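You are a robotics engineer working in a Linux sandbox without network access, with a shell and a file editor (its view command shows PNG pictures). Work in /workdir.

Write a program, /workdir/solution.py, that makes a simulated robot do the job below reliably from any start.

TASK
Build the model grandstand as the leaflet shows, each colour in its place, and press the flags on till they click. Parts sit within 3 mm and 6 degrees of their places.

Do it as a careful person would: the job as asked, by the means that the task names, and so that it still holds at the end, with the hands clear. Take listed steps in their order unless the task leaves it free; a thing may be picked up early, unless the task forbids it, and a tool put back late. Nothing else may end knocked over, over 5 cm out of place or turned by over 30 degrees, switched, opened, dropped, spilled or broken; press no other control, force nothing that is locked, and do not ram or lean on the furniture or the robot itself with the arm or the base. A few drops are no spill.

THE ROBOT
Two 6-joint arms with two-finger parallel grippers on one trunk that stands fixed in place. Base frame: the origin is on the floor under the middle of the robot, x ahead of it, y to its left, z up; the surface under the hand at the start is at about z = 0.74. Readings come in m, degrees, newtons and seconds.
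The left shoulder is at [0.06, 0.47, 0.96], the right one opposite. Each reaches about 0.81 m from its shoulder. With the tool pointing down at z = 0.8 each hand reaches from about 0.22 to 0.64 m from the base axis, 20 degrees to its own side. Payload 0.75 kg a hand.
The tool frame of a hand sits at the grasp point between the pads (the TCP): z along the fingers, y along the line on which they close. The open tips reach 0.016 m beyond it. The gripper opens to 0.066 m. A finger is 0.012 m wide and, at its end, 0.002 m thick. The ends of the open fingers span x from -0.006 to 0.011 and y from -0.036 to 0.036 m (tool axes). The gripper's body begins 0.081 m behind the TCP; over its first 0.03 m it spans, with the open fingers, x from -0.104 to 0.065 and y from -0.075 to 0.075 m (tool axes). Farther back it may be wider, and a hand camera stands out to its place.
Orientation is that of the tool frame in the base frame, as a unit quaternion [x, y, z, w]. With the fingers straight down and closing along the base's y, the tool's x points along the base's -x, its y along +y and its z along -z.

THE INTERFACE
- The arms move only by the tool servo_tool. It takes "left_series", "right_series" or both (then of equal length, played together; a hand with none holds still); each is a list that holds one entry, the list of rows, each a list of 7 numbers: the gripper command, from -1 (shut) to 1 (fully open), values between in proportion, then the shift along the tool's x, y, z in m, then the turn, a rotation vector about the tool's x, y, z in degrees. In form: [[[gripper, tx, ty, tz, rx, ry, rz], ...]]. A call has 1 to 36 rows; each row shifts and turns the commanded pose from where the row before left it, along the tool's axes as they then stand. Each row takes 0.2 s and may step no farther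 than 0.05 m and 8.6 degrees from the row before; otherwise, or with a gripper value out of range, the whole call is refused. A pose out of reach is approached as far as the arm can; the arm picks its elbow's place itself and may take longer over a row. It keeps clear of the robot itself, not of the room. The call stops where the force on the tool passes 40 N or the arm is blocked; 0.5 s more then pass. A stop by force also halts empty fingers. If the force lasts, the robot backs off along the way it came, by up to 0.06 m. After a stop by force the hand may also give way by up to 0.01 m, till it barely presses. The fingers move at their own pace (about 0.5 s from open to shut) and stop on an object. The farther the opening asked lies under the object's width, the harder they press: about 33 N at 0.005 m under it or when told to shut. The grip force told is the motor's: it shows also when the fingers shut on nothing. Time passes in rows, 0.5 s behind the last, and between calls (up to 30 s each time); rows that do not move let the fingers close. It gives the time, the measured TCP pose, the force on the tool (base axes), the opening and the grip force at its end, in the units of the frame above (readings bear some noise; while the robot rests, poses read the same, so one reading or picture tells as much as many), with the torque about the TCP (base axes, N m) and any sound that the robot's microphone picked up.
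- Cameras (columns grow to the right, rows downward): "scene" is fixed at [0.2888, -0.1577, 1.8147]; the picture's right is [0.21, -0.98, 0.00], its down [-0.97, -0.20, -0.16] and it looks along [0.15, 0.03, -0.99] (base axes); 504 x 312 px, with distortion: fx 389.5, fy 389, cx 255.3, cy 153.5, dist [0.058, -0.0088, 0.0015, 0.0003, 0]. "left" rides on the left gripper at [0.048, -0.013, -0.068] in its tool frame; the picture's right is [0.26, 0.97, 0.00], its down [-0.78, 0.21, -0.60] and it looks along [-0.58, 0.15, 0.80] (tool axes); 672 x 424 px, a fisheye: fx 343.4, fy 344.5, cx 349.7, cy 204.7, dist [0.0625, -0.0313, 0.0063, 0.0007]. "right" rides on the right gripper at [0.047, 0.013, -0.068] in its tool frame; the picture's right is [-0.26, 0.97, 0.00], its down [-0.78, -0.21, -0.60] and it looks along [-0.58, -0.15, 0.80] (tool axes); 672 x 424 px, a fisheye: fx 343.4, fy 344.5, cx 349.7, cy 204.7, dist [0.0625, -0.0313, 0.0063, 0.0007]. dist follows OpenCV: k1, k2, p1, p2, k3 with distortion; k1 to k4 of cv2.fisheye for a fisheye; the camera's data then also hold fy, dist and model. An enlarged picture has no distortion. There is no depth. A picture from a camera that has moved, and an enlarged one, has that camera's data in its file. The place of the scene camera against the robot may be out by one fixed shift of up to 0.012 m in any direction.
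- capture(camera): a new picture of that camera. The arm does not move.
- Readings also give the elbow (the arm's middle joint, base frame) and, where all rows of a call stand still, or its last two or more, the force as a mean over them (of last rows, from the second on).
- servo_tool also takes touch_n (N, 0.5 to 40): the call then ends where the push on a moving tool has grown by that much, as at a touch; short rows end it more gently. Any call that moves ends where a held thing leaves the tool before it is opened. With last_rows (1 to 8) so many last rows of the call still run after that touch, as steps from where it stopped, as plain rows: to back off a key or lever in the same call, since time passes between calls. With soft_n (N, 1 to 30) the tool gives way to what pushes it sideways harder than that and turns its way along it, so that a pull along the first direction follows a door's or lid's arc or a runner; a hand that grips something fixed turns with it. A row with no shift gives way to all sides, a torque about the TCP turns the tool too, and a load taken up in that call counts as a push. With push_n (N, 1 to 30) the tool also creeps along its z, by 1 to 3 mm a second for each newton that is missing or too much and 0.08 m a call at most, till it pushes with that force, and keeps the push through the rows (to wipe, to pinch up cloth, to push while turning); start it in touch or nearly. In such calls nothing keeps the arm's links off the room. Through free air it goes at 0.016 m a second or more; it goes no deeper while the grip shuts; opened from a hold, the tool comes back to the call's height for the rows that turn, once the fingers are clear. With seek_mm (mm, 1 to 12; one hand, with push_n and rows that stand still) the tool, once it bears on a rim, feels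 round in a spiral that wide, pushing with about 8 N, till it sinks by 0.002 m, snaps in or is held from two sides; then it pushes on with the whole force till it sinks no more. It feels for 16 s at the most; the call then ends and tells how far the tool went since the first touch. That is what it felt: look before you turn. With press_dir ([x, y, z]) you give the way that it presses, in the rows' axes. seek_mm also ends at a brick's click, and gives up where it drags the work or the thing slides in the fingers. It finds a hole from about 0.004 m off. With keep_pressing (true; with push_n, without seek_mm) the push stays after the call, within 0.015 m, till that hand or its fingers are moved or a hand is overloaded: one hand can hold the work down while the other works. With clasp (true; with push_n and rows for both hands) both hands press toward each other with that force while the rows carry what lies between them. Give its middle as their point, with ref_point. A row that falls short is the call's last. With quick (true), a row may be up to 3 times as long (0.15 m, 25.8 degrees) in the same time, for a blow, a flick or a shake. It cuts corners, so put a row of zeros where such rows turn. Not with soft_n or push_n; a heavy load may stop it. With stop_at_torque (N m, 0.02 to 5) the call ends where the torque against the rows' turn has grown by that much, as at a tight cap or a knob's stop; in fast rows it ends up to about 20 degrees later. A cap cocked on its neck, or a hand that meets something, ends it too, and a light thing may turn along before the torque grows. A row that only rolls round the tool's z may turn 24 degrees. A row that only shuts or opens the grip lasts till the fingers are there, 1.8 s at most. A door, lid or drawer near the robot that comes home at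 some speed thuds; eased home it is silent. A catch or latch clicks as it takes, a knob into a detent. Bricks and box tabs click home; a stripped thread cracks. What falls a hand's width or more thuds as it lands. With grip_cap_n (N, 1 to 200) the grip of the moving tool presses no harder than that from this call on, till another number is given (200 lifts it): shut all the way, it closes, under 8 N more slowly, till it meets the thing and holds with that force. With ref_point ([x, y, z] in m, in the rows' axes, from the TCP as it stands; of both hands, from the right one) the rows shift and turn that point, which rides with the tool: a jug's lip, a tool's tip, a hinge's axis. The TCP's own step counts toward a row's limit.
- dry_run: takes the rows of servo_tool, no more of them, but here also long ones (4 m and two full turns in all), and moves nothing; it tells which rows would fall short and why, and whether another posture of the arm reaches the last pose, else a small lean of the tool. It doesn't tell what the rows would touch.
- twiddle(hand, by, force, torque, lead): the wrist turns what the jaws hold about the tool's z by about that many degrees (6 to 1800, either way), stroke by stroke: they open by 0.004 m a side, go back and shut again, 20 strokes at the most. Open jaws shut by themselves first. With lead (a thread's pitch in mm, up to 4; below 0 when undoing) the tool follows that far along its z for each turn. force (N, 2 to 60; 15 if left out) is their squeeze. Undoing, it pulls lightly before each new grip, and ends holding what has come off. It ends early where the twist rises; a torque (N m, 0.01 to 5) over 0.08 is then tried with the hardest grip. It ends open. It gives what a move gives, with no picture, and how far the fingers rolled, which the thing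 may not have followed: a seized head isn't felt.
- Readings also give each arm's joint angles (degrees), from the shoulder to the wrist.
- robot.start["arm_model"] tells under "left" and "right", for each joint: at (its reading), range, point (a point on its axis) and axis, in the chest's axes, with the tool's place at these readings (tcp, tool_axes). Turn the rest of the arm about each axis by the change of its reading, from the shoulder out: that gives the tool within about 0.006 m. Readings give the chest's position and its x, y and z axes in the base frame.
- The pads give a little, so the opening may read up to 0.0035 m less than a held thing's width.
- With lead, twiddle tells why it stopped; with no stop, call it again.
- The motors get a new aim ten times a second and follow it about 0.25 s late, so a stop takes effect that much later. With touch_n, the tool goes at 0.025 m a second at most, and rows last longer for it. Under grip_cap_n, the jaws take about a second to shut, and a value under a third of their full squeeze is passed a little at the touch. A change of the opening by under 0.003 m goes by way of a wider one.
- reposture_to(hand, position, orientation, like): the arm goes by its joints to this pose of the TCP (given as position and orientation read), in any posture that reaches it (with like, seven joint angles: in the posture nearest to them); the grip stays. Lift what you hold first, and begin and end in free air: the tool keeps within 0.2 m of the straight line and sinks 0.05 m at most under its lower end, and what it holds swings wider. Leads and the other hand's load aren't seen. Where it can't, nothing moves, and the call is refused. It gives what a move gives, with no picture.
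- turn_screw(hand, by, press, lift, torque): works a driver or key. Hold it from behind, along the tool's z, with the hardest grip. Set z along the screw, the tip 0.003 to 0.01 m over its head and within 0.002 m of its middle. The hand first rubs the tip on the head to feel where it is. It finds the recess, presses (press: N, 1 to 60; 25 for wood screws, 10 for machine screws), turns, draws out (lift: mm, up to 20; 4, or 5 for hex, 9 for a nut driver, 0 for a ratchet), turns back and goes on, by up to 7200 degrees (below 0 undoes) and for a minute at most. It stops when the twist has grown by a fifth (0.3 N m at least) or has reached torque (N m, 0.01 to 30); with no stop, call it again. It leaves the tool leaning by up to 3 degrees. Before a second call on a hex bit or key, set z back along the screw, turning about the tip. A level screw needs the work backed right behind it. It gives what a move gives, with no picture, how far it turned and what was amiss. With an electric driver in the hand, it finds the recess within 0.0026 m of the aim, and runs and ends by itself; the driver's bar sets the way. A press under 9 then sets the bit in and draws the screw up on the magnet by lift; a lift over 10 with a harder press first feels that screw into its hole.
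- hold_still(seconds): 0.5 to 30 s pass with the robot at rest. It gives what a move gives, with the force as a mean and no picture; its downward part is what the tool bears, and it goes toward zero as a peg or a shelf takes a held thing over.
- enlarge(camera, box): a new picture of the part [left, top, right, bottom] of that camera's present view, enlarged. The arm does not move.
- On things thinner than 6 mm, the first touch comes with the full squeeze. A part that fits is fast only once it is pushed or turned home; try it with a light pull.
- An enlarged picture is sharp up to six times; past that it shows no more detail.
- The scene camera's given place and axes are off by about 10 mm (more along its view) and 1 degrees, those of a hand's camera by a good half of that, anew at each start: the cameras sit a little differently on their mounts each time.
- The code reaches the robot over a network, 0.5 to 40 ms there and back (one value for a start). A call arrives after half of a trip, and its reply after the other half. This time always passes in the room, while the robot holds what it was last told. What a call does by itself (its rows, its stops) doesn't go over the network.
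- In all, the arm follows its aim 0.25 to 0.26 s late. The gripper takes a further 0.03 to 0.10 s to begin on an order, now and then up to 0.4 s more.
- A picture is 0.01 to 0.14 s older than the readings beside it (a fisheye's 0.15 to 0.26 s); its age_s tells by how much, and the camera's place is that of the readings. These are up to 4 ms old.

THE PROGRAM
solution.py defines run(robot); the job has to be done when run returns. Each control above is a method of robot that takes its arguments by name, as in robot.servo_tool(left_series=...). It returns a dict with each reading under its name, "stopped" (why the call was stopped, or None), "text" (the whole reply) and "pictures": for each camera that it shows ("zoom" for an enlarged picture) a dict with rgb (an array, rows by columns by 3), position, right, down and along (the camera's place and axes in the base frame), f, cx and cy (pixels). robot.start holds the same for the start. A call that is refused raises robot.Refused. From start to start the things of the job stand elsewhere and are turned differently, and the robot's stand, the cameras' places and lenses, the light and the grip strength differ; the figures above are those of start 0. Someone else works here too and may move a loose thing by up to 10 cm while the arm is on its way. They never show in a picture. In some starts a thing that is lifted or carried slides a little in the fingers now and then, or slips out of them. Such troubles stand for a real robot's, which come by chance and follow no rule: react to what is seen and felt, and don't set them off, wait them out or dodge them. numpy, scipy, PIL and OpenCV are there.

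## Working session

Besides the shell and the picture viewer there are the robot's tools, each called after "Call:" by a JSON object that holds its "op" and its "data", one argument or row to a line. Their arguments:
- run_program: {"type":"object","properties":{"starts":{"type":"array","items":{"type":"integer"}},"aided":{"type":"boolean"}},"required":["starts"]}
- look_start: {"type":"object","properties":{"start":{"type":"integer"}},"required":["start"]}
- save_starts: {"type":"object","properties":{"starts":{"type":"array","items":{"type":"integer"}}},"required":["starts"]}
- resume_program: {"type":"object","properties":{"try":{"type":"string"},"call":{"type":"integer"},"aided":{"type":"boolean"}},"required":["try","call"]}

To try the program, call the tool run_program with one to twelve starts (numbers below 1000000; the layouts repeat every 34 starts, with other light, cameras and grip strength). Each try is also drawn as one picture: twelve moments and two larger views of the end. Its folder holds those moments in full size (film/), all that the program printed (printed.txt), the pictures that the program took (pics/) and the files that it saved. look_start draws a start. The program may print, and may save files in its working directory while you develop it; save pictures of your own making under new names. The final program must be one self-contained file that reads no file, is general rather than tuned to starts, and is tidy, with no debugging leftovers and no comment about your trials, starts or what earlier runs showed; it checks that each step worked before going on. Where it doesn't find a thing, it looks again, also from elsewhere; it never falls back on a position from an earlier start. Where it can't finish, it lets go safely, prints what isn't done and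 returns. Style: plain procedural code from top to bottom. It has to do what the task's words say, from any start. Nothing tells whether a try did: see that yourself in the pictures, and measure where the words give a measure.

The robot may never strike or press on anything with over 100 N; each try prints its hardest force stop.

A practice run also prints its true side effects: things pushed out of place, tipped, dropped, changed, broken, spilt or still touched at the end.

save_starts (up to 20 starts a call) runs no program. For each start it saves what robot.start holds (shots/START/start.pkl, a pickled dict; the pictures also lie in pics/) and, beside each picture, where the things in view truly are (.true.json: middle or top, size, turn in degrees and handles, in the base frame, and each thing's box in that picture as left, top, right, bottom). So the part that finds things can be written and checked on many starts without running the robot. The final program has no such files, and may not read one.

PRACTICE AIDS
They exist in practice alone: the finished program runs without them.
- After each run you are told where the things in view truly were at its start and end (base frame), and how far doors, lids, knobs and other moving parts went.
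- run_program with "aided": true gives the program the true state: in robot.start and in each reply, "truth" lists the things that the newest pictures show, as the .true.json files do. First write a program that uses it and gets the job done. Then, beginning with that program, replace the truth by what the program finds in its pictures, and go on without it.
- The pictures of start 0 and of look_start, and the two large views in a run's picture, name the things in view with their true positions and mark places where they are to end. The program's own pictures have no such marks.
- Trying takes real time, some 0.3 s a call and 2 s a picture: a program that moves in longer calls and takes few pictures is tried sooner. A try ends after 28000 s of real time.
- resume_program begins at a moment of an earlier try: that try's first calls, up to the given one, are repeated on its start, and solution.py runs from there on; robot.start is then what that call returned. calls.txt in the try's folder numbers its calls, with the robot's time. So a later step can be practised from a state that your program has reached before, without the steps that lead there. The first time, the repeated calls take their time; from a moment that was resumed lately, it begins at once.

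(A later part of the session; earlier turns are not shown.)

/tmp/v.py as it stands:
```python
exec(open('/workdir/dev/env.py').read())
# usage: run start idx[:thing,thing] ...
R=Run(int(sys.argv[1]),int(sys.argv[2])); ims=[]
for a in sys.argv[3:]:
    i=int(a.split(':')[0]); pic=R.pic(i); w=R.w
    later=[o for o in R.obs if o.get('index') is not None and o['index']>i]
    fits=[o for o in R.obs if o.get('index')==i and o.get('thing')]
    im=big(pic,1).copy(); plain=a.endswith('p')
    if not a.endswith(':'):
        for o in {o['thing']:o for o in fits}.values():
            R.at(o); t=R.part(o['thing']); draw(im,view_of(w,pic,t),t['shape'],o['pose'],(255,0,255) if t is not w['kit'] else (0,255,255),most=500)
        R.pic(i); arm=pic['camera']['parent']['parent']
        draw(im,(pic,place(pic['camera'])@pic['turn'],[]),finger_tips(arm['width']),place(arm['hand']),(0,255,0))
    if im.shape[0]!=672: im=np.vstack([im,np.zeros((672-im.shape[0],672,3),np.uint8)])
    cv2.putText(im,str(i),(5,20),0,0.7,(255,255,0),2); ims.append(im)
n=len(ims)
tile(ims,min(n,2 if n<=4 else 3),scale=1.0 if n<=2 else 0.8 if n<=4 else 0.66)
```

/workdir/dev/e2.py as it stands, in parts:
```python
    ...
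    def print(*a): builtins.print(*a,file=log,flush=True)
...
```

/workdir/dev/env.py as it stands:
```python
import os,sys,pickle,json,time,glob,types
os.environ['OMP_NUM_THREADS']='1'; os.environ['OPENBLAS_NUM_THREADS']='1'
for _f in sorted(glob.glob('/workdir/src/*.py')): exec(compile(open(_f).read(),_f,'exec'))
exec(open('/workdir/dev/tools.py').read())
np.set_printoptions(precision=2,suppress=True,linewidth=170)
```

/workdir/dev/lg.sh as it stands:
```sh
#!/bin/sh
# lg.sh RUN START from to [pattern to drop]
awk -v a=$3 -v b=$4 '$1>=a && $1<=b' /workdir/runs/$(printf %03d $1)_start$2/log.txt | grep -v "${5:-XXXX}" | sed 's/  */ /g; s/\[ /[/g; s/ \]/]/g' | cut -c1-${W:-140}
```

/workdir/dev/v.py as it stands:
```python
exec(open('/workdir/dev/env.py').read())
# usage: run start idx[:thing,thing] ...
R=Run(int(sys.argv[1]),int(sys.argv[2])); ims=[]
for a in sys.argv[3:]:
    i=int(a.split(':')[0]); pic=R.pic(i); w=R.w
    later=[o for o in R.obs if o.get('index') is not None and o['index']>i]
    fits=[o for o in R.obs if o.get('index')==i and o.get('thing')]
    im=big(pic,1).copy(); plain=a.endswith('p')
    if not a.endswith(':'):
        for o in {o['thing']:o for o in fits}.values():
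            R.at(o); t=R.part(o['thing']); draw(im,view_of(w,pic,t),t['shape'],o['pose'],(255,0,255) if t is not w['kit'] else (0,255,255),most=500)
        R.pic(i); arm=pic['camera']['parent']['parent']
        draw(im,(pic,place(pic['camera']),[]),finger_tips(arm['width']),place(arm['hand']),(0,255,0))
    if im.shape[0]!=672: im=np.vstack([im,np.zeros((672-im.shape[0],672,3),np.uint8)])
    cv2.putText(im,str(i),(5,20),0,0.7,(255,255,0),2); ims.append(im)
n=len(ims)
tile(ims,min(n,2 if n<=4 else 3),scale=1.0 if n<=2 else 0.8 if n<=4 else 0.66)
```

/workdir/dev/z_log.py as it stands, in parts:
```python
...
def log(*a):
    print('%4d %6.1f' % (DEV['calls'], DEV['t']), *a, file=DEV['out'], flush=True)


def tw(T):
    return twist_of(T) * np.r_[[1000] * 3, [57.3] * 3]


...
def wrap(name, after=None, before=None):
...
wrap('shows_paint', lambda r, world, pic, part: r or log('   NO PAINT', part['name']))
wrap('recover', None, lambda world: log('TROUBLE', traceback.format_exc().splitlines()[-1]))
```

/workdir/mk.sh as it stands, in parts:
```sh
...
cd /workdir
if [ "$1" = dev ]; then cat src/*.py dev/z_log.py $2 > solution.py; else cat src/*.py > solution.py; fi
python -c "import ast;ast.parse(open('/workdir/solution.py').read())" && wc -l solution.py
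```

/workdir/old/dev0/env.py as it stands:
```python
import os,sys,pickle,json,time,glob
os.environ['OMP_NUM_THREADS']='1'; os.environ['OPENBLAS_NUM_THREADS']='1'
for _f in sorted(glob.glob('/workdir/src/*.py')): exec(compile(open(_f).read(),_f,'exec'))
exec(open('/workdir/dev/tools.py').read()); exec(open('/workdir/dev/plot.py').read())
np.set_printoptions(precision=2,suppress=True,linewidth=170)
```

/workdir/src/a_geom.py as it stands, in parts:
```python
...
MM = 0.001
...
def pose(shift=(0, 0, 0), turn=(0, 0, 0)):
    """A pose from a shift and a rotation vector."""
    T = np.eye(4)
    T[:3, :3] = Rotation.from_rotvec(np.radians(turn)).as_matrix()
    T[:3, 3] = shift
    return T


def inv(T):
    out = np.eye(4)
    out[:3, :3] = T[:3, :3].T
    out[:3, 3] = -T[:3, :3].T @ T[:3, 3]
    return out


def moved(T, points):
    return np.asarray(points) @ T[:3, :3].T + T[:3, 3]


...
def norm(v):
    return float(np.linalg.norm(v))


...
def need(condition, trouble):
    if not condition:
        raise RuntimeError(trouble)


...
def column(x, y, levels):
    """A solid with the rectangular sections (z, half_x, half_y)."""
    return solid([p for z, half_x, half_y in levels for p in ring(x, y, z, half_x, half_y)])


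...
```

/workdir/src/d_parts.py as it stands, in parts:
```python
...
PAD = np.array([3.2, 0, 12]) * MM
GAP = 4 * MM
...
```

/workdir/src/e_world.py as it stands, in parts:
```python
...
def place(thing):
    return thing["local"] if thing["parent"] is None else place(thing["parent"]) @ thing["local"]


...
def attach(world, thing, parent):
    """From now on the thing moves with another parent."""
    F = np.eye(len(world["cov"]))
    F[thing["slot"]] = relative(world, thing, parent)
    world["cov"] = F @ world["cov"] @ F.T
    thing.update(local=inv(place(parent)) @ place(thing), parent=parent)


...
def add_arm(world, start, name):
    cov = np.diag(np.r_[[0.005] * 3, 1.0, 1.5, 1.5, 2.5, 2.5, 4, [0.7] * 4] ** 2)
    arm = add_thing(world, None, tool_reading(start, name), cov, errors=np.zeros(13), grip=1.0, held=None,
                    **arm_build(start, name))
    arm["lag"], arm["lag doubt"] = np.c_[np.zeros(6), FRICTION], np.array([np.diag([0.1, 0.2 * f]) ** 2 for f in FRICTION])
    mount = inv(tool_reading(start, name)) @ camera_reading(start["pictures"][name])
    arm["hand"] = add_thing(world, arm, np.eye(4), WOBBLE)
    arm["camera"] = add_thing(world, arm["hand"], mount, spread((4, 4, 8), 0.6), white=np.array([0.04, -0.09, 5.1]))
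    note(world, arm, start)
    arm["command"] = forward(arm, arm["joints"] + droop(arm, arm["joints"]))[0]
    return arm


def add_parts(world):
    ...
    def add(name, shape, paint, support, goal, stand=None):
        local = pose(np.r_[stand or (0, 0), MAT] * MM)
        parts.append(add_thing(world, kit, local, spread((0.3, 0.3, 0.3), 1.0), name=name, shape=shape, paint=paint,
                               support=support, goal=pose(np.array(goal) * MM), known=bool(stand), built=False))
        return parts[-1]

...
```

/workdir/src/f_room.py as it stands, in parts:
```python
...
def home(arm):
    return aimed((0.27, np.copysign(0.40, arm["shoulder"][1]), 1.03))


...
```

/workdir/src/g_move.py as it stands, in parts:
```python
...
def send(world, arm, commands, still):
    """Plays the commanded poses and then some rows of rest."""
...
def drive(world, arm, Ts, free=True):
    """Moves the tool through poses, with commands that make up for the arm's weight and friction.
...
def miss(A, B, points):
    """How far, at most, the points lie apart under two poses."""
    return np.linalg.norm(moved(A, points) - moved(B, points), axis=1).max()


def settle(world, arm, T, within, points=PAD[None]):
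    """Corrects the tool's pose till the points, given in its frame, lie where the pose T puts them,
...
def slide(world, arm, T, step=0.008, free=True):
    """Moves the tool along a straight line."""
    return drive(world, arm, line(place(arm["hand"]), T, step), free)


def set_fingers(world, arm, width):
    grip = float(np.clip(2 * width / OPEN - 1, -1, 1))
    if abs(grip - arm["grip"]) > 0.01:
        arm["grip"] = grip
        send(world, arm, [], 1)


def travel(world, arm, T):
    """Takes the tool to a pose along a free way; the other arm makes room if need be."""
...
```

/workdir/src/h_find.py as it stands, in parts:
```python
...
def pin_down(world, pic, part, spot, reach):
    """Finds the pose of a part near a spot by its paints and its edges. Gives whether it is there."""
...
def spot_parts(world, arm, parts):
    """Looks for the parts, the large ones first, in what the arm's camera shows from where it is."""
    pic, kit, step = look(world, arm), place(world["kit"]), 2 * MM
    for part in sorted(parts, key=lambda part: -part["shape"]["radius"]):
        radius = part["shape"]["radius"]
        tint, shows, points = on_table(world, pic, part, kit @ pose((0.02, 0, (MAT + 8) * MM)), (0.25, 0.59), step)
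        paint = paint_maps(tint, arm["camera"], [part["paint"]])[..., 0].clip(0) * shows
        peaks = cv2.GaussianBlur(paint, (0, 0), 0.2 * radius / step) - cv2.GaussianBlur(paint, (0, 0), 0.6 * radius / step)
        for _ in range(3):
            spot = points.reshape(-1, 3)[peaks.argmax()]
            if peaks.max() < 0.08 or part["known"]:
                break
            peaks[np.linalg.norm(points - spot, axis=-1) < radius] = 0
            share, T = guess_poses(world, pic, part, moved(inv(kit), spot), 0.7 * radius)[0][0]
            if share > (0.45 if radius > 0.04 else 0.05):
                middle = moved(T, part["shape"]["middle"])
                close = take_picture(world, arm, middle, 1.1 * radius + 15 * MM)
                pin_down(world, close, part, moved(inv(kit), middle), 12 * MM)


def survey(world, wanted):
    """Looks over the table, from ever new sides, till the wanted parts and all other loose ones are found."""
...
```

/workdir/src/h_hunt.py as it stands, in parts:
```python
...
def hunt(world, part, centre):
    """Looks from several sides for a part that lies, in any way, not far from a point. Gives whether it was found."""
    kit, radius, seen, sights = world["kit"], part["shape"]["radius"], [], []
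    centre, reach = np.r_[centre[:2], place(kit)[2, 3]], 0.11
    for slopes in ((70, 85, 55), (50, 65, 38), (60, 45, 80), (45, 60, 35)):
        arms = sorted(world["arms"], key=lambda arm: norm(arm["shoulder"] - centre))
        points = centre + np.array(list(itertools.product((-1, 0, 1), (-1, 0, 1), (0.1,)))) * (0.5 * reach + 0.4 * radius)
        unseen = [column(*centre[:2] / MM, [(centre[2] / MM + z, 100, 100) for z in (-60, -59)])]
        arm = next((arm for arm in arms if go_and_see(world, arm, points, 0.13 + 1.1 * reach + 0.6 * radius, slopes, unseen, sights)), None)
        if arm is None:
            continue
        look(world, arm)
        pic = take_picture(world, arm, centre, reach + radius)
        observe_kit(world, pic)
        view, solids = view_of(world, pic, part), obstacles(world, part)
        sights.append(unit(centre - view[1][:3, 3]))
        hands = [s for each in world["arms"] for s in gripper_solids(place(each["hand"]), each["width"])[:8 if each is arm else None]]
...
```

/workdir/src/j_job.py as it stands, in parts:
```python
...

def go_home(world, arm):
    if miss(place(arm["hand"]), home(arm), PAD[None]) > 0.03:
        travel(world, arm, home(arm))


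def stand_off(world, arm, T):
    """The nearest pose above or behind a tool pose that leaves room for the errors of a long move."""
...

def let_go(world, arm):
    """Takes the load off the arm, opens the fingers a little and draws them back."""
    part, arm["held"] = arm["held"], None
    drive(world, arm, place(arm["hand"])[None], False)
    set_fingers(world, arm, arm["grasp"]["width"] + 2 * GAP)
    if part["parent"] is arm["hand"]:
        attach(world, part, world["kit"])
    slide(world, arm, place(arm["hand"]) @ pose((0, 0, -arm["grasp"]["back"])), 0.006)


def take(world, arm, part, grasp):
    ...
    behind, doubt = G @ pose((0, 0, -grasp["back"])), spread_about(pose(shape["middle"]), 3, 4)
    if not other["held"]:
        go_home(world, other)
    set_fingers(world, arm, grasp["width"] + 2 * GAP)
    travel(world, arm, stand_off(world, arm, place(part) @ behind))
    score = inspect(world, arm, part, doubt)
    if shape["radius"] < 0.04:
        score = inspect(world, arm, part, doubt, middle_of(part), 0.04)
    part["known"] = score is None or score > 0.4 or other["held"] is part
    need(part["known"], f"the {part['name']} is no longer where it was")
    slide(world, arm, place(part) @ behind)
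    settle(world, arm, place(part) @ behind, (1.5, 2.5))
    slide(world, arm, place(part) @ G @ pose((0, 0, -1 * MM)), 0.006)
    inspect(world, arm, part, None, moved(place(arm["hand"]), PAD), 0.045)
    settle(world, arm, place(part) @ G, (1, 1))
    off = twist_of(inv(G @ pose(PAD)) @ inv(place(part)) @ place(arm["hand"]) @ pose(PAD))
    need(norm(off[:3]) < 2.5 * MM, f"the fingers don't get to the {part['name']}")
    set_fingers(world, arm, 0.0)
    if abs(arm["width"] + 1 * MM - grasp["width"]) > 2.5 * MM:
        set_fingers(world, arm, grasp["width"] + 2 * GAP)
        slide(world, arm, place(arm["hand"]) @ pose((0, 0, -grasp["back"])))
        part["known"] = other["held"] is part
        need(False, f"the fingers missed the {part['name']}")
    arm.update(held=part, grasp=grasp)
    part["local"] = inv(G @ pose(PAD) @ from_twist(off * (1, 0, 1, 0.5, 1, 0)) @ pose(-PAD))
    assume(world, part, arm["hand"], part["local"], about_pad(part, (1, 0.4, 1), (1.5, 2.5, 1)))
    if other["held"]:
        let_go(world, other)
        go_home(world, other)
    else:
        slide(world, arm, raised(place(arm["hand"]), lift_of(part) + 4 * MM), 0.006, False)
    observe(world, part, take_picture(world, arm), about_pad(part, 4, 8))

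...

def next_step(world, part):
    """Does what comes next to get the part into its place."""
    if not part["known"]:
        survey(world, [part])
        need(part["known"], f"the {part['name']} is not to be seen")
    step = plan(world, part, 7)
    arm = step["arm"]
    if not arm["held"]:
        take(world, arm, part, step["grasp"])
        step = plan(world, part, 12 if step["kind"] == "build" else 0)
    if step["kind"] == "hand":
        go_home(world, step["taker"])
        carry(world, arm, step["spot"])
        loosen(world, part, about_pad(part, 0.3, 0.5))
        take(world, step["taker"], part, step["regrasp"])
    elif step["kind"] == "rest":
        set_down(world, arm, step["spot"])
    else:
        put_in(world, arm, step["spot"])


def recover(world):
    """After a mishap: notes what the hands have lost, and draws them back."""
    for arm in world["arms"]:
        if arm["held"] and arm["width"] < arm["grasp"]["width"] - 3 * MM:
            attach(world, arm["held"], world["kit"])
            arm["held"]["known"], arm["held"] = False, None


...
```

```bash
cd /workdir && python - <<'EOF'
import re
def sub(f,a,b,n=1):
    s=open(f).read(); assert a in s,(f,a); open(f,'w').write(s.replace(a,b,n))
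sub('src/h_hunt.py','''        unseen = [column(*centre[:2] / MM, [(centre[2] / MM + z, 100, 100) for z in (-60, -59)])]
''','')
sub('src/h_hunt.py','slopes, unseen, sights)','slopes, [], sights)')
open('src/h_hunt.py','a').write('''

def lose(world, part):
    """Notes that a part is no longer where it was believed to be."""
    attach(world, part, world["kit"])
    part.update(known=False, built=False, hints=[moved(part["local"], part["shape"]["middle"])])


def find_again(world, part):
    """Hunts for a part wherever there is a hint of it, and looks over the whole table for it."""
    for arm in world["arms"]:
        go_home(world, arm)
    for last in (False, True):
        for _ in range(3):
            if part["hints"] and not part["known"]:
                hint = part["hints"][0]
                part["hints"] = [other for other in part["hints"] if norm(other - hint) > 0.06]
                hunt(world, part, moved(place(world["kit"]), hint))
        if not part["known"] and not last:
            survey(world, [part])
    need(part["known"], f"the {part['name']} is not to be seen")
''')
sub('src/e_world.py','known=bool(stand), built=False))','known=bool(stand), built=False, hints=[]))')
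sub('src/h_find.py','''                pin_down(world, close, part, moved(inv(kit), middle), 12 * MM)
''','''                if not pin_down(world, close, part, moved(inv(kit), middle), 12 * MM):
                    part["hints"].append(moved(inv(kit), middle))
            elif share > 0.25:
                part["hints"].append(moved(inv(kit), spot))
''')
sub('src/j_job.py','''def go_home(world, arm):
    if miss(place(arm["hand"]), home(arm), PAD[None]) > 0.03:
        travel(world, arm, home(arm))


''','')
open('src/g_move.py','a').write('''

def go_home(world, arm):
    if miss(place(arm["hand"]), home(arm), PAD[None]) > 0.03:
        travel(world, arm, home(arm))
''')
sub('src/j_job.py','''    part["known"] = score is None or score > 0.4 or other["held"] is part
    need(part["known"], f"the {part['name']} is no longer where it was")
''','''    if score is not None and score < 0.4 and other["held"] is not part:
        lose(world, part)
    need(part["known"], f"the {part['name']} is no longer where it was")
''')
sub('src/j_job.py','''    if abs(arm["width"] + 1 * MM - grasp["width"]) > 2.5 * MM:
        set_fingers(world, arm, grasp["width"] + 2 * GAP)
        slide(world, arm, place(arm["hand"]) @ pose((0, 0, -grasp["back"])))
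        part["known"] = other["held"] is part
        need(False, f"the fingers missed the {part['name']}")
    arm.update(held=part, grasp=grasp)
''','''    if not grips(arm) and other["held"] is not part:
        lose(world, part)
    need(grips(arm), f"the fingers missed the {part['name']}")
    arm["held"] = part
''')
sub('src/j_job.py','''    slide(world, arm, place(part) @ behind)
    settle(world, arm, place(part) @ behind, (1.5, 2.5))
''','''    slide(world, arm, place(part) @ behind)
    settle(world, arm, place(part) @ behind, (1.5, 2.5))
    arm["grasp"] = grasp
''')
sub('src/j_job.py','''def let_go(world, arm):
    """Takes the load off the arm, opens the fingers a little and draws them back."""
    part, arm["held"] = arm["held"], None
    drive(world, arm, place(arm["hand"])[None], False)
    set_fingers(world, arm, arm["grasp"]["width"] + 2 * GAP)
    if part["parent"] is arm["hand"]:
        attach(world, part, world["kit"])
    slide(world, arm, place(arm["hand"]) @ pose((0, 0, -arm["grasp"]["back"])), 0.006)
''','''def grips(arm):
    """Whether the fingers stand as far apart as their grasp has it."""
    return abs(arm["width"] + 1 * MM - arm["grasp"]["width"]) < 2.5 * MM


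def let_go(world, arm):
    """Takes the load off the arm, opens the fingers a little and draws them back."""
    part, grasp = arm["held"], arm["grasp"]
    drive(world, arm, place(arm["hand"])[None], False)
    arm["held"] = None
    set_fingers(world, arm, max(grasp["width"], arm["width"]) + 2 * GAP * (arm["grip"] < -0.99))
    if part and part["parent"] is arm["hand"]:
        attach(world, part, world["kit"])
    arm["grasp"] = None
    slide(world, arm, place(arm["hand"]) @ pose((0, 0, -grasp["back"])), 0.006)
''')
sub('src/e_world.py','grip=1.0, held=None,','grip=1.0, held=None, grasp=None,')
sub('src/j_job.py','''        survey(world, [part])
        need(part["known"], f"the {part['name']} is not to be seen")
''','''        find_again(world, part)
''')
sub('src/j_job.py','''    """After a mishap: notes what the hands have lost, and draws them back."""
    for arm in world["arms"]:
        if arm["held"] and arm["width"] < arm["grasp"]["width"] - 3 * MM:
            attach(world, arm["held"], world["kit"])
            arm["held"]["known"], arm["held"] = False, None
''','''    """After a mishap: notes what the hands have lost, and draws the empty ones back."""
    for arm in world["arms"]:
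        if arm["held"]:
            send(world, arm, [], 2)
            if arm["width"] < 1 * MM:
                lose(world, arm["held"])
                arm["held"] = None
        if arm["grasp"] and not arm["held"]:
            let_go(world, arm)
''')
sub('src/j_job.py','''        try:
            next_step(world, part)
        except RuntimeError as trouble:
            print(trouble)
            troubles += 1
            recover(world)
        if part["built"] or troubles > 2:''','''        try:
            recover(world)
            next_step(world, part)
        except RuntimeError as trouble:
            print(trouble)
            troubles += 1
        if part["built"] or troubles > 3:''')
sub('src/j_job.py','''            send(world, arm, [], 2)
            if arm["width"]''','''            send(world, arm, [], 1)
            if arm["width"]''')
sub('dev/z_log.py',"wrap('recover', None, lambda world: log('TROUBLE', traceback.format_exc().splitlines()[-1]))","wrap('need', None, lambda c, t: c or log('TROUBLE', t))\nwrap('hunt', lambda r, world, part, c: log('HUNT', part['name'], r, tw(part['local']) if r else ''), lambda world, part, c: log('hunting', part['name'], c * 1000))")
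EOF
./mk.sh dev
```

```text
2150 solution.py
```

Call:
{"op": "run_program", "data": {
  "starts": [1,2]
}}

```text
start 1: the program ran to its end; ended at 776 s after 494 calls; force stops 0; side effects: stand post0 is still touched; picture: runs/022_start1/film.png
truly, at the start (base frame, m): stepped frame middle [0.495, -0.255, 0.78], turned -90.0 degrees; stepped frame middle [0.495, -0.307, 0.78], turned -90.0 degrees; stepped frame middle [0.495, -0.359, 0.78], turned -90.0 degrees; seat row middle [0.316, 0.205, 0.755], turned -90.0 degrees; spectator figure middle [0.451, -0.591, 0.754], turned 69.0 degrees; seat row middle [0.262, 0.205, 0.755], turned -90.0 degrees; spectator figure middle [0.282, -0.032, 0.76], turned 131.0 degrees; seat row middle [0.37, 0.205, 0.755], turned -90.0 degrees; spectator figure middle [0.288, 0.001, 0.76], turned 94.0 degrees; wall panel middle [0.4, -0.365, 0.796], turned -90.0 degrees; advert board middle [0.338, -0.43, 0.762], turned -90.0 degrees; advert board middle [0.338, -0.295, 0.762], turned -90.0 degrees; roof post middle [0.465, -0.42, 0.806], turned -90.0 degrees; roof post middle [0.465, -0.472, 0.806], turned -90.0 degrees; roof post middle [0.52, -0.42, 0.806], turned -90.0 degrees; roof post middle [0.52, -0.472, 0.806], turned -90.0 degrees
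truly, at the end (base frame, m): stepped frame middle [0.42, 0.005, 0.786], turned -90.0 degrees; stepped frame middle [0.42, -0.075, 0.786], turned -90.0 degrees; stepped frame middle [0.42, -0.155, 0.786], turned -90.0 degrees; seat row middle [0.394, -0.075, 0.789], turned -90.0 degrees; spectator figure middle [0.391, -0.115, 0.803], turned -90.0 degrees; seat row middle [0.421, -0.074, 0.806], turned -90.0 degrees; spectator figure middle [0.418, -0.034, 0.82], turned -89.0 degrees; seat row middle [0.446, -0.075, 0.823], turned -90.0 degrees; spectator figure middle [0.444, -0.095, 0.837], turned -90.0 degrees; wall panel middle [0.473, -0.075, 0.802], turned -90.0 degrees; advert board middle [0.367, -0.024, 0.768], turned -90.0 degrees; advert board middle [0.367, -0.126, 0.768], turned -90.0 degrees; roof post middle [0.231, -0.404, 0.987], turned 0.0 degrees; roof post middle [0.465, -0.472, 0.806], turned -90.0 degrees; roof post middle [0.52, -0.42, 0.806], turned -90.0 degrees; roof post middle [0.52, -0.472, 0.806], turned -90.0 degrees
the green figure doesn't sit right
the right arm has no free way
the right arm has no free way
the right arm has no free way
the right arm has no free way
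giving up on the back left post

start 2: the program ran to its end; ended at 1182 s after 751 calls; force stops 0; side effects: none; picture: runs/022_start2/film.png
truly, at the start (base frame, m): stepped frame middle [0.545, -0.205, 0.78], turned -90.0 degrees; stepped frame middle [0.545, -0.257, 0.78], turned -90.0 degrees; stepped frame middle [0.545, -0.309, 0.78], turned -90.0 degrees; seat row middle [0.366, 0.255, 0.755], turned -90.0 degrees; spectator figure middle [0.379, -0.115, 0.76], turned 93.0 degrees; seat row middle [0.3, 0.153, 0.755], turned 105.0 degrees; spectator figure middle [0.377, -0.001, 0.76], turned -168.0 degrees; seat row middle [0.42, 0.255, 0.755], turned -90.0 degrees; spectator figure middle [0.655, -0.26, 0.754], turned -15.0 degrees; wall panel middle [0.45, -0.315, 0.796], turned -90.0 degrees; advert board middle [0.388, -0.38, 0.762], turned -90.0 degrees; advert board middle [0.388, -0.245, 0.762], turned -90.0 degrees; roof post middle [0.515, -0.37, 0.806], turned -90.0 degrees; roof post middle [0.515, -0.422, 0.806], turned -90.0 degrees; roof post middle [0.57, -0.37, 0.806], turned -90.0 degrees; roof post middle [0.57, -0.422, 0.806], turned -90.0 degrees
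truly, at the end (base frame, m): stepped frame middle [0.471, 0.056, 0.786], turned -90.0 degrees; stepped frame middle [0.471, -0.024, 0.786], turned -90.0 degrees; stepped frame middle [0.471, -0.104, 0.786], turned -90.0 degrees; seat row middle [0.445, -0.024, 0.789], turned -90.0 degrees; spectator figure middle [0.442, -0.064, 0.803], turned -91.0 degrees; seat row middle [0.471, -0.024, 0.806], turned -90.0 degrees; seat row middle [0.496, -0.025, 0.823], turned -90.0 degrees; wall panel middle [0.524, -0.025, 0.802], turned -90.0 degrees; advert board middle [0.418, 0.027, 0.768], turned -90.0 degrees; advert board middle [0.417, -0.076, 0.768], turned -90.0 degrees; roof post middle [0.524, -0.137, 0.812], turned 0.0 degrees; roof post middle [0.417, 0.088, 0.812], turned 90.0 degrees; roof post middle [0.418, -0.138, 0.812], turned -180.0 degrees; grandstand roof middle [0.47, -0.025, 0.877], turned -90.0 degrees; chequered flag middle [0.47, -0.115, 0.895], turned -91.0 degrees; chequered flag middle [0.47, 0.047, 0.895], turned -89.0 degrees
```

```bash
cd /workdir && ls runs | tail -4 && grep -n 'STEP\|PLAN\|TROUBLE\|REPLY\|HUNT\|cpu' runs/022_start2/log.txt | cut -d: -f2- | sed 's/  */ /g' | cut -c1-150
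```

```text
021_start2
021_start9
022_start1
022_start2
 56 98.2 STEP left frame
 56 98.2 PLAN left frame right 6.7 pad [13. -2. 42.] w 52.0 tilt 30 az 89 build 
 72 129.9 PLAN left frame right 1.9 pad [13.05 -0.97 42.42] w 52.0 tilt 30 az 89 build 
 92 153.9 STEP middle frame
 92 153.9 PLAN middle frame right 1.5 pad [ 0. 0. 40.5] w 6.0 tilt 15 az 0 build 
 104 174.8 PLAN middle frame right 0.6 pad [ 1.01 0.05 41.53] w 6.0 tilt 15 az 0 build 
 127 202.9 STEP right frame
 127 202.9 PLAN right frame right 2.5 pad [17.5 0. 50. ] w 6.0 tilt 0 az 62 build 
 138 223.2 PLAN right frame right 0.4 pad [17.94 0.06 50.67] w 6.0 tilt 0 az -11 build 
 157 246.5 STEP red row
 157 246.5 PLAN red row left 4.1 pad [ 0. 28.8 7.5] w 24.0 tilt 15 az -88 build 
 169 268.9 PLAN red row left 0.9 pad [ 0.17 28.98 7.45] w 24.0 tilt 14 az -85 build 
 193 298.9 STEP white row
 193 298.9 PLAN white row left 7.5 pad [ 0. 28.8 9. ] w 24.0 tilt 15 az 106 build 
 203 323.9 PLAN white row left 2.3 pad [ 0.18 28.71 9.89] w 24.0 tilt 15 az 104 build 
 223 352.8 STEP blue row
 223 352.8 PLAN blue row left 6.6 pad [ 0. 14.4 9. ] w 24.0 tilt 29 az -88 build 
 236 374.3 PLAN blue row left 3.4 pad [ 0.12 13.99 8.94] w 24.0 tilt 29 az -88 build 
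 258 400.6 STEP yellow figure
 258 400.6 PLAN yellow figure right 3.6 pad [ 0.5 0. 17.3] w 10.0 tilt 0 az -117 build 
 274 428.9 PLAN yellow figure right 3.0 pad [ 0.33 0.45 16.66] w 10.0 tilt 1 az -94 build 
 295 460.0 STEP green figure
 295 460.0 PLAN green figure left 2.3 pad [ 0.5 0. 17.3] w 15.0 tilt 31 az -80 build 
 309 481.9 PLAN green figure left 0.9 pad [-0.87 -0.08 17.04] w 15.0 tilt 29 az -78 build 
 333 515.1 STEP orange figure
 333 515.1 PLAN orange figure right 4.0 pad [ 0.5 0. 17.3] w 15.0 tilt 29 az 77 build 
 354 545.5 PLAN orange figure right 0.8 pad [ 0.22 0.15 19.18] w 15.0 tilt 29 az 76 build 
 375 575.8 STEP wall
 375 575.8 PLAN wall right 1.3 pad [ 0. -16.17 95.5 ] w 4.0 tilt 30 az 89 build 
 390 600.6 PLAN wall right 0.9 pad [ 0.04 -15.73 94.68] w 4.0 tilt 29 az 90 build 
 409 627.5 STEP yellow board
 409 627.5 PLAN yellow board right 3.8 pad [ 0. -30.67 29. ] w 4.0 tilt 0 az 64 build 
 422 653.7 PLAN yellow board right 3.1 pad [ -0.07 -30.72 28.37] w 4.0 tilt 0 az -24 build 
 445 682.4 STEP green board
 445 682.4 PLAN green board right 2.3 pad [ 0. -15.33 29. ] w 4.0 tilt 0 az 65 build 
 457 701.5 PLAN green board right 1.7 pad [ -0.08 -15.33 28.89] w 4.0 tilt 0 az 27 build 
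 476 725.4 STEP back left post
 476 725.4 PLAN back left post right 3.9 pad [ 0. 0. 98.33] w 10.0 tilt 0 az 65 park [ 416. -141. 752. 0. 0. -90.]
 486 747.4 PLAN back left post right 3.5 pad [ 0. 0.13 99.12] w 10.0 tilt 0 az 107 park [ 416. -141. 752. 0. -0. -0.]
 506 775.3 STEP back left post
 506 775.3 PLAN back left post left 1.9 pad [ 0. 0. 104.] w 10.0 tilt 59 az -90 build 
 519 796.8 PLAN back left post left 0.7 pad [ 0.05 0.07 104.02] w 10.0 tilt 59 az -91 build 
 539 823.5 STEP front left post
 539 823.5 PLAN front left post right 1.4 pad [ 0. 0. 84.67] w 10.0 tilt 29 az -90 build 
 550 845.6 PLAN front left post right 0.6 pad [ 0.13 -0.23 85.32] w 10.0 tilt 30 az -90 build 
 572 881.8 STEP back right post
 572 881.8 PLAN back right post right 0.9 pad [ 0. 0. 98.33] w 10.0 tilt 15 az 0 build 
 585 906.0 PLAN back right post right 0.5 pad [-0.16 -0.03 97.58] w 10.0 tilt 15 az 0 build 
 605 935.9 STEP front right post
 605 935.9 PLAN front right post right 0.4 pad [ 0. 0. 84.67] w 10.0 tilt 0 az 100 build 
 619 964.7 PLAN front right post right 0.1 pad [-0. 0.16 84.99] w 10.0 tilt 0 az 89 build 
 640 998.8 STEP roof
 640 998.8 PLAN roof left 1.1 pad [ 0. 0. 18.] w 16.0 tilt 44 az -90 build 
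 650 1020.7 PLAN roof left 0.4 pad [ 0.01 0.99 18.77] w 16.0 tilt 45 az -90 build 
 671 1046.2 STEP left flag
 671 1046.2 PLAN left flag left 4.0 pad [ 0. 0. 10.] w 13.0 tilt 45 az -22 build 
 684 1070.0 PLAN left flag left 2.1 pad [ 4.16 -0.77 8.21] w 13.0 tilt 44 az -21 build 
 708 1106.7 STEP right flag
 708 1106.7 PLAN right flag right 2.0 pad [ 0. 0. 10.] w 13.0 tilt 0 az -122 build 
 727 1138.7 PLAN right flag right 0.8 pad [ 0.03 -1.64 9.56] w 13.0 tilt 0 az 162 build 
 751 1181.8 cpu 102
```

View /workdir/runs/022_start2/film.png

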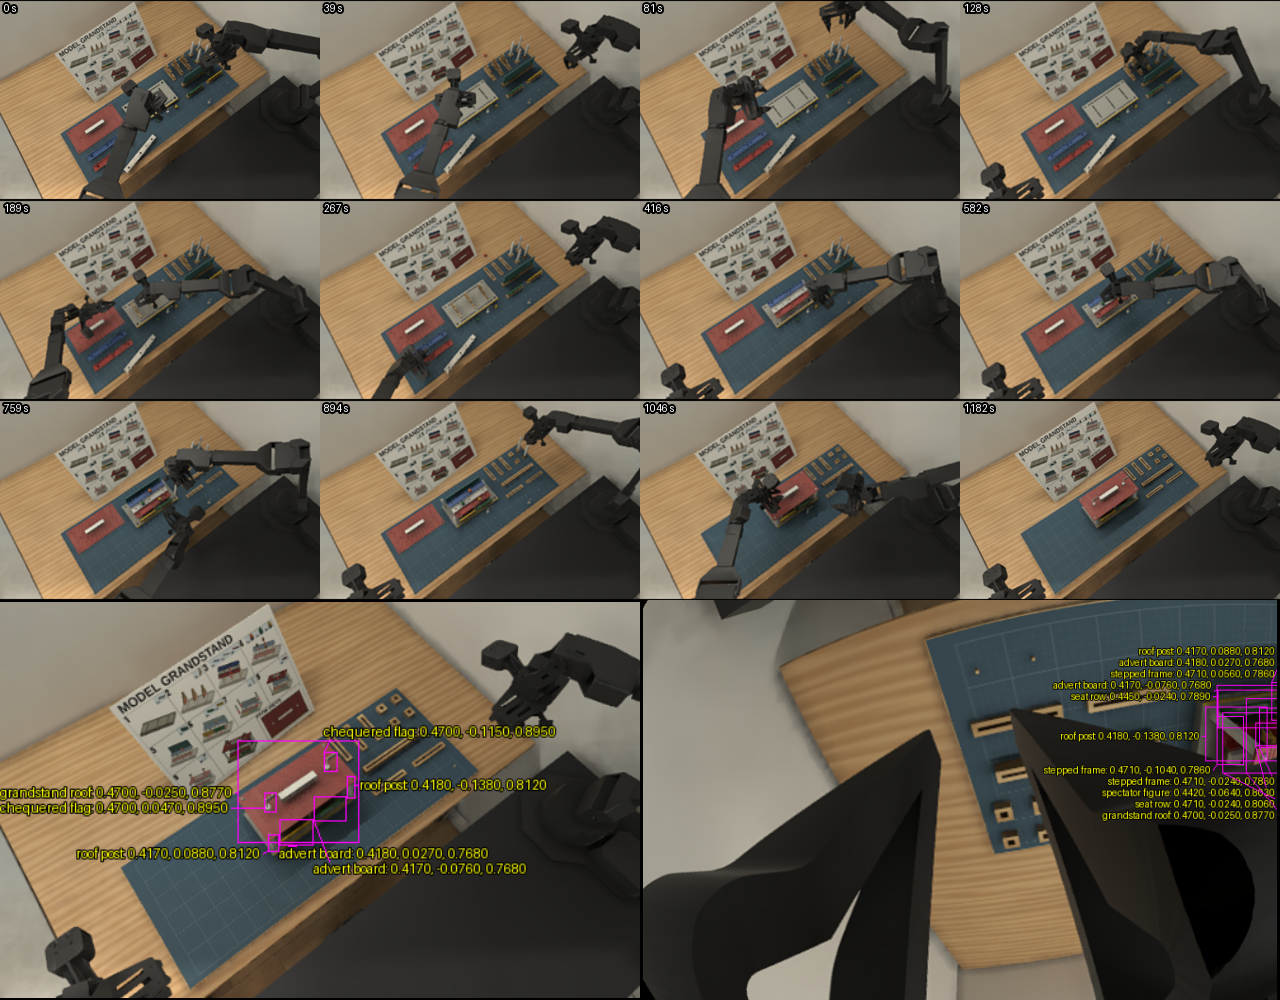

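```bash
cd /workdir && ls -la --time-style=full-iso runs/022_start2 runs/022_start1 solution.py | cut -c30-120; dev/lg.sh 22 2 671 751 'fit\|fingers [lr][ei]' | sed 's/ min.*tw//'; python - <<'EOF'
import pickle
obs,moves,fin,st=pickle.load(open('/workdir/runs/022_start2/data.pkl','rb'))
import collections
c=collections.Counter()
for m in moves:
    for l in m[6].split('\n'):
        if not l.startswith(('left_','right_','t:','chest')): c[l[:100]]+=1
print(c.most_common(12))
print([m[6] for m in moves if m[0]==702][:1])
EOF
```

```text
97 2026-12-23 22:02:01.472421973 +0000 solution.py



 4096 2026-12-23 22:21:28.984668062 +0000 .
 4096 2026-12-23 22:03:27.112616342 +0000 ..
10534 1970-01-01 00:00:00.000000000 +0000 calls.txt
12072 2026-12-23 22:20:47.084666059 +0000 data.pkl
90999 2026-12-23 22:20:46.978853856 +0000 drives.pkl
 4096 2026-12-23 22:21:28.812668054 +0000 film
66540 1970-01-01 00:00:00.000000000 +0000 film.png
99294 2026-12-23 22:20:47.084666059 +0000 log.txt
20480 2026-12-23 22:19:03.447694753 +0000 pics
  187 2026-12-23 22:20:32.472665360 +0000 printed.txt
09497 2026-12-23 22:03:27.116034772 +0000 solution.py



 4096 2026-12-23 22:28:02.224686861 +0000 .
 4096 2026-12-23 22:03:27.112616342 +0000 ..
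16288 1970-01-01 00:00:00.000000000 +0000 calls.txt
10276 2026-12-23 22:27:26.444685151 +0000 data.pkl
10108 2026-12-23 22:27:26.316685145 +0000 drives.pkl
 4096 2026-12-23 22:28:02.156686858 +0000 film
00376 1970-01-01 00:00:00.000000000 +0000 film.png
45140 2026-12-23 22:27:26.444685151 +0000 log.txt
20480 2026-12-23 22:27:21.129743966 +0000 pics
    0 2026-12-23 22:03:27.552376072 +0000 printed.txt
09497 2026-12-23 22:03:27.028415551 +0000 solution.py
 671 1046.2 off roof [-0.28 -0.39 0.22 0.02 0. 0.08]
 671 1046.2 STEP left flag
 671 1046.2 PLAN left flag left 4.0 pad [0. 0. 10.] w 13.0 tilt 45 az -22 build 
 672 1052.3 drive r 14 free miss [-1.49 1.12 0.11] 0.56 F [6.7 3. 1.1] w 65.7
 673 1053.6 fingers l 21.0 -> 21.3
 674 1059.8 drive l 25 free miss [1.53 -1.14 2.02] 1.04 F [1. -2.9 3.6] w 21.3
 677 1062.3 drive l 5 free miss [0.02 0.91 -1.9] 0.82 F [-2.8 6.8 3.6] w 21.3
 678 1064.4 drive l 6 free miss [0.49 -1.64 1.78] 0.85 F [-4.4 11.4 4.8] w 21.3
 680 1065.8 drive l 1 free miss [1.05 -0.73 2.44] 0.89 F [-3.8 6.7 4.7] w 21.3
 681 1066.9 drive l 1 free miss [0.4 0.35 -0.15] 0.68 F [-1.1 3.3 4.1] w 21.3
 682 1067.9 fingers l 0.0 -> 11.0
 683 1070.0 drive l 6 CONTACT miss [-0.01 0.5 -3.33] 0.36 F [4.7 -13.5 -7.6] w 11.0
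 684 1070.0 PLAN left flag left 2.1 pad [4.16 -0.77 8.21] w 13.0 tilt 44 az -21 build 
 685 1074.6 drive l 17 free miss [2.91 0.26 -0.48] 0.59 F [0.6 -1.9 3.4] w 11.0
 685 1074.6 fingers r 66.0 -> 65.7
 686 1080.3 drive r 22 free miss [1.67 -1.48 3.08] 0.60 F [-17.2 -5. 1.8] w 65.7
 688 1080.3 off left flag [3.45 0.89 24.4 0.26 0.09 -5.24]
 689 1083.0 drive l 6 free miss [-0.57 0.86 -1.58] 0.33 F [-6. 9.6 1.9] w 11.0
 690 1084.9 drive l 5 free miss [-1.06 -1.56 -1.48] 0.13 F [-5. 10.2 1.9] w 11.0
 692 1084.9 off left flag [-1.74 0.05 10.91 0.3 0.61 -9.81]
 694 1094.5 drive l 38 free miss [-0.09 -0.59 -0.34] 0.50 F [-4.9 10. 0.9] w 11.0
 695 1096.7 drive l 6 CONTACT miss [0.04 -0.22 2.12] 0.58 F [0.3 -0.2 3.4] w 11.0
 697 1096.7 off left flag [0.33 -0.37 6.46 -0.57 -0.08 0.66]
 698 1099.6 drive l 8 CONTACT miss [-0.02 -1.04 1.44] 0.29 F [0. 0.3 3.8] w 11.0
 700 1099.6 off left flag [0.15 -0.36 5.03 -0.32 -0.03 -0.15]
 701 1101.7 drive l 4 CONTACT miss [1.41 -0.4 2.4] 0.48 F [-0.8 -1.4 4.2] w 11.0
 702 1101.7 NO PAINT left flag
 703 1101.7 off left flag [0.2 0.21 0.34 -0.22 -0.41 -0.09]
 704 1103.2 drive l 1 CONTACT miss [0. -0.01 -0.] 0.16 F [-0.8 1.2 -1.6] w 11.0
 705 1104.5 fingers l 21.0 -> 21.1
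 706 1106.7 drive l 6 free miss [0.42 -0.91 -1.79] 0.27 F [8. -12.8 -4.5] w 21.1
 708 1106.7 off left flag [-0.02 0.2 0.31 0.11 0.2 0.41]
 708 1106.7 STEP right flag
 708 1106.7 PLAN right flag right 2.0 pad [0. 0. 10.] w 13.0 tilt 0 az -122 build 
 709 1112.9 drive l 22 free miss [-0.8 0.6 -0.43] 1.01 F [5.9 -2.1 1.9] w 21.1
 710 1114.1 fingers r 21.0 -> 21.1
 712 1122.7 drive r 35 free miss [-0.75 -2.34 -1.06] 0.75 F [1.7 1.1 4.6] w 21.1
 715 1124.3 drive r 2 free miss [-2.06 -0.09 -1.13] 0.59 F [0.5 1.1 3.2] w 21.1
 716 1125.5 drive r 1 free miss [1.67 0.25 0.29] 0.72 F [3.3 3.5 -4.1] w 21.1
 717 1126.6 drive r 1 free miss [-1.09 0.14 -1.48] 0.35 F [-3.4 -3.8 1.2] w 21.1
 718 1129.6 drive r 10 free miss [0.2 -1.56 1.08] 0.28 F [2.3 1.9 3.8] w 21.1
 720 1130.9 drive r 1 free miss [-1.6 0.79 0.9] 0.19 F [-5.1 -5.7 2.5] w 21.1
 721 1132.1 drive r 1 free miss [-1.22 0.8 0.99] 0.15 F [-3.9 -2.3 4.1] w 21.1
 722 1133.2 drive r 1 free miss [-1.12 0.9 0.99] 0.15 F [-3.9 -2.6 3.2] w 21.1
 723 1134.4 drive r 1 free miss [0.36 1.02 0.66] 0.45 F [2.2 2.3 2.1] w 21.1
 724 1135.5 drive r 1 free miss [-1.09 -0.57 0.06] 0.56 F [-3.3 -3.4 1.2] w 21.1
 725 1136.5 fingers r 0.0 -> 11.6
 726 1138.7 drive r 6 CONTACT miss [-0.81 -0.27 1.37] 0.39 F [-0.3 -1. -7.3] w 11.6
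 727 1138.7 PLAN right flag right 0.8 pad [0.03 -1.64 9.56] w 13.0 tilt 0 az 162 build 
 729 1148.2 drive r 38 free miss [-0.52 2.06 0.09] 0.45 F [-12.6 -10.5 -2.1] w 11.6
 730 1149.1 fingers l 66.0 -> 65.9
 731 1154.8 drive l 22 free miss [-1.55 -2.47 -1.56] 0.51 F [-7.5 8.3 1.] w 65.9
 733 1154.8 off right flag [0.42 2. 27.88 0.14 0.25 -0.22]
 734 1156.5 drive r 2 free miss [1.32 1.28 0.69] 0.21 F [14.1 11.4 0.6] w 11.6
 735 1158.9 drive r 7 free miss [1.97 1.83 1.41] 0.49 F [-12.3 -9.7 -0.8] w 11.6
 737 1158.9 off right flag [2.01 2.06 14.14 0.39 -0.03 0.08]
 738 1160.8 drive r 3 free miss [2.13 0.43 1.91] 0.64 F [7.9 6.5 -1.5] w 11.6
 739 1163.1 drive r 7 CONTACT miss [0.92 1.15 1.81] 0.21 F [-0.2 0.5 4.] w 11.6
 741 1163.1 off right flag [0.43 0.33 6.2 -0.24 -0.08 -0.22]
 742 1165.5 drive r 5 CONTACT miss [0.47 0.69 2.17] 0.37 F [2.3 2.3 6.1] w 11.6
 744 1165.5 off right flag [0.05 0.1 0.39 0.02 -0.29 -0.19]
 745 1167.0 drive r 1 CONTACT miss [0.3 0.51 0.09] 0.14 F [8.8 7.5 0.6] w 11.6
 746 1168.3 fingers r 21.0 -> 21.5
 747 1171.3 drive r 10 free miss [-0.72 2.17 -0.76] 0.21 F [0.3 1. -5.7] w 21.5
 749 1171.3 off right flag [-0.07 -0.02 0.36 0.01 -0.08 -0.56]
 750 1177.1 drive l 22 free miss [-1.95 -1.18 -1.36] 0.50 F [5.4 -1.7 2.2] w 65.9
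 751 1181.8 drive r 19 free miss [-1.94 -0.68 -2.37] 0.14 F [5.7 2.8 3.3] w 21.5
 751 1181.8 cpu 102
[("right joints allow a turn about the tool's z of: [40.0, -300.0]", 36), ("left joints allow a turn about the tool's z of: [190.0, -150.0]", 19), ("left joints allow a turn about the tool's z of: [300.0, -40.0]", 19), ("right joints allow a turn about the tool's z of: [70.0, -270.0]", 18), ("left joints allow a turn about the tool's z of: [260.0, -80.0]", 17), ("right joints allow a turn about the tool's z of: [250.0, -90.0]", 15), ("right joints allow a turn about the tool's z of: [240.0, -110.0]", 14), ("right joints allow a turn about the tool's z of: [150.0, -190.0]", 13), ("right joints allow a turn about the tool's z of: [210.0, -130.0]", 13), ("left joints allow a turn about the tool's z of: [230.0, -110.0]", 12), ("right joints allow a turn about the tool's z of: [230.0, -110.0]", 11), ("right joints allow a turn about the tool's z of: [80.0, -260.0]", 11)]
[]
```

```bash
cd /workdir && python - <<'EOF'
import pickle,collections
for s in (1,2):
    obs,moves,fin,st=pickle.load(open('/workdir/runs/022_start%d/data.pkl'%s,'rb'))
    for m in moves:
        for l in m[6].split('\n'):
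            if not l.startswith(('left_','right_','t:','chest')) and 'joints allow' not in l and m[0]>660: print(s,m[0],l[:200])
    c=collections.Counter(l.split(':')[0][:50] for m in moves for l in m[6].split('\n')); print(c)
print([m[6] for m in moves if m[0]==742][0])
EOF
tail -12 runs/022_start2/calls.txt; grep -n 'STEP\|PLAN\|TROUBLE\|REPLY\|HUNT\|cpu' runs/022_start1/log.txt | cut -d: -f2- | sed 's/  */ /g' | cut -c1-150 | tail -32
```

```text
Counter({'t': 274, 'left_position': 274, 'left_orientation': 274, 'left_ft_force': 274, 'left_ft_torque': 274, 'left_width': 274, 'left_gripper_force': 274, 'left_joint angles': 274, 'left_elbow': 274, 'right_position': 274, 'right_orientation': 274, 'right_ft_force': 274, 'right_ft_torque': 274, 'right_width': 274, 'right_gripper_force': 274, 'right_joint angles': 274, 'right_elbow': 274, 'chest position': 274, 'chest axes': 274, 'left_mean force': 270, 'right_mean force': 270, "right joints allow a turn about the tool's z of": 196, "left joints allow a turn about the tool's z of": 78})
2 701 heard: snap
2 742 heard: snap
Counter({'t': 441, 'left_position': 441, 'left_orientation': 441, 'left_ft_force': 441, 'left_ft_torque': 441, 'left_width': 441, 'left_gripper_force': 441, 'left_joint angles': 441, 'left_elbow': 441, 'right_position': 441, 'right_orientation': 441, 'right_ft_force': 441, 'right_ft_torque': 441, 'right_width': 441, 'right_gripper_force': 441, 'right_joint angles': 441, 'right_elbow': 441, 'chest position': 441, 'chest axes': 441, 'left_mean force': 433, 'right_mean force': 433, "right joints allow a turn about the tool's z of": 279, "left joints allow a turn about the tool's z of": 162, 'heard': 2})
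t: 1165.5
left_position: [0.431, -0.0164, 0.9496]
left_orientation: [0.715, 0.55, -0.143, 0.408]
left_ft_force: [-2.5, 2.1, 1.1]
left_mean force: [-2.32, 3.04, 1.59]
left_ft_torque: [0.11, 0.03, -0.11]
left_width: 0.0659
left_gripper_force: 0.0
left_joint angles: [46.4, 28.0, 0.0, 86.0, 49.2, 26.1, -95.9]
left_elbow: [0.1929, 0.3302, 1.1971]
right_position: [0.4709, -0.109, 0.89]
right_orientation: [0.709, 0.704, 0.04, -0.033]
right_ft_force: [2.3, 2.3, 6.1]
right_mean force: [3.4, 2.18, 5.42]
right_ft_torque: [-0.36, 0.19, 0.06]
right_width: 0.0116
right_gripper_force: 25.2
right_joint angles: [39.8, 40.1, 0.0, 61.9, 4.3, 73.8, 129.1]
right_elbow: [0.2431, -0.3171, 1.1509]
right joints allow a turn about the tool's z of: [40.0, -300.0]
chest position: [-0.0001, -0.0, 0.96]
chest axes: [[1.0, 0.0, 0.0], [0.0, 1.0, 0.0], [0.0, 0.0, 1.0]]
heard: snap
740 1163.2 s enlarge
741 1163.4 s enlarge
742 1165.5 s servo_tool
743 1165.5 s enlarge
744 1165.8 s enlarge
745 1167.0 s servo_tool
746 1168.3 s servo_tool
747 1171.3 s servo_tool
748 1171.3 s enlarge
749 1171.5 s enlarge
750 1177.1 s servo_tool
751 1181.8 s servo_tool
 291 422.0 PLAN green figure right 1.5 pad [ 1.04 -0.01 17.07] w 15.0 tilt 0 az 4 build 
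 314 453.0 TROUBLE the green figure doesn't sit right
 314 453.0 STEP green figure
 314 453.0 PLAN green figure right 2.0 pad [-1.5 0. 17.3] w 15.0 tilt 44 az 1 build 
 326 476.4 PLAN green figure right 0.6 pad [-3.87 0.26 18.36] w 15.0 tilt 44 az 1 build 
 349 502.3 STEP orange figure
 349 502.3 PLAN orange figure right 1.8 pad [ 0.5 0. 15.25] w 15.0 tilt 0 az -92 build 
 362 522.2 PLAN orange figure right 1.3 pad [ 1.1 -0.11 16.32] w 15.0 tilt 1 az 166 build 
 381 548.9 STEP wall
 381 548.9 PLAN wall right 0.7 pad [ 0. 0. 95.5] w 4.0 tilt 14 az 90 build 
 393 574.4 PLAN wall right 0.6 pad [-0.04 0.06 95.2 ] w 4.0 tilt 15 az 91 build 
 415 602.7 STEP yellow board
 415 602.7 PLAN yellow board right 2.6 pad [ 0. 0. 29.] w 4.0 tilt 0 az -167 build 
 427 624.9 PLAN yellow board right 2.2 pad [-0.12 0.39 28.41] w 4.0 tilt 0 az 95 build 
 452 653.7 STEP green board
 452 653.7 PLAN green board right 2.2 pad [ 0. -15.33 29. ] w 4.0 tilt 0 az -168 build 
 461 669.4 PLAN green board right 1.6 pad [ -0.06 -14.81 29.73] w 4.0 tilt 0 az -160 build 
 480 692.4 STEP back left post
 480 692.4 PLAN back left post right 1.7 pad [ 0. 0. 104.] w 10.0 tilt 45 az -89 build 
 490 710.6 PLAN back left post right 0.9 pad [ -0.06 0.35 104.3 ] w 10.0 tilt 45 az -88 build 
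 490 710.6 TROUBLE the right arm has no free way
 491 726.5 STEP back left post
 491 726.5 PLAN back left post right 0.9 pad [ -0.06 0.35 104.3 ] w 10.0 tilt 45 az -88 build 
 491 726.5 TROUBLE the right arm has no free way
 492 741.1 STEP back left post
 492 741.1 PLAN back left post right 0.9 pad [ -0.06 0.35 104.3 ] w 10.0 tilt 45 az -88 build 
 492 741.1 TROUBLE the right arm has no free way
 493 756.0 STEP back left post
 493 756.0 PLAN back left post right 0.9 pad [ -0.06 0.35 104.3 ] w 10.0 tilt 45 az -88 build 
 493 756.0 TROUBLE the right arm has no free way
 493 756.0 TROUBLE giving up on the back left post
 494 775.9 cpu 133
```

```bash
cd /workdir && python dev/v.py 22 2 702: 703: 743: 749:
```

```text
(no output)
```

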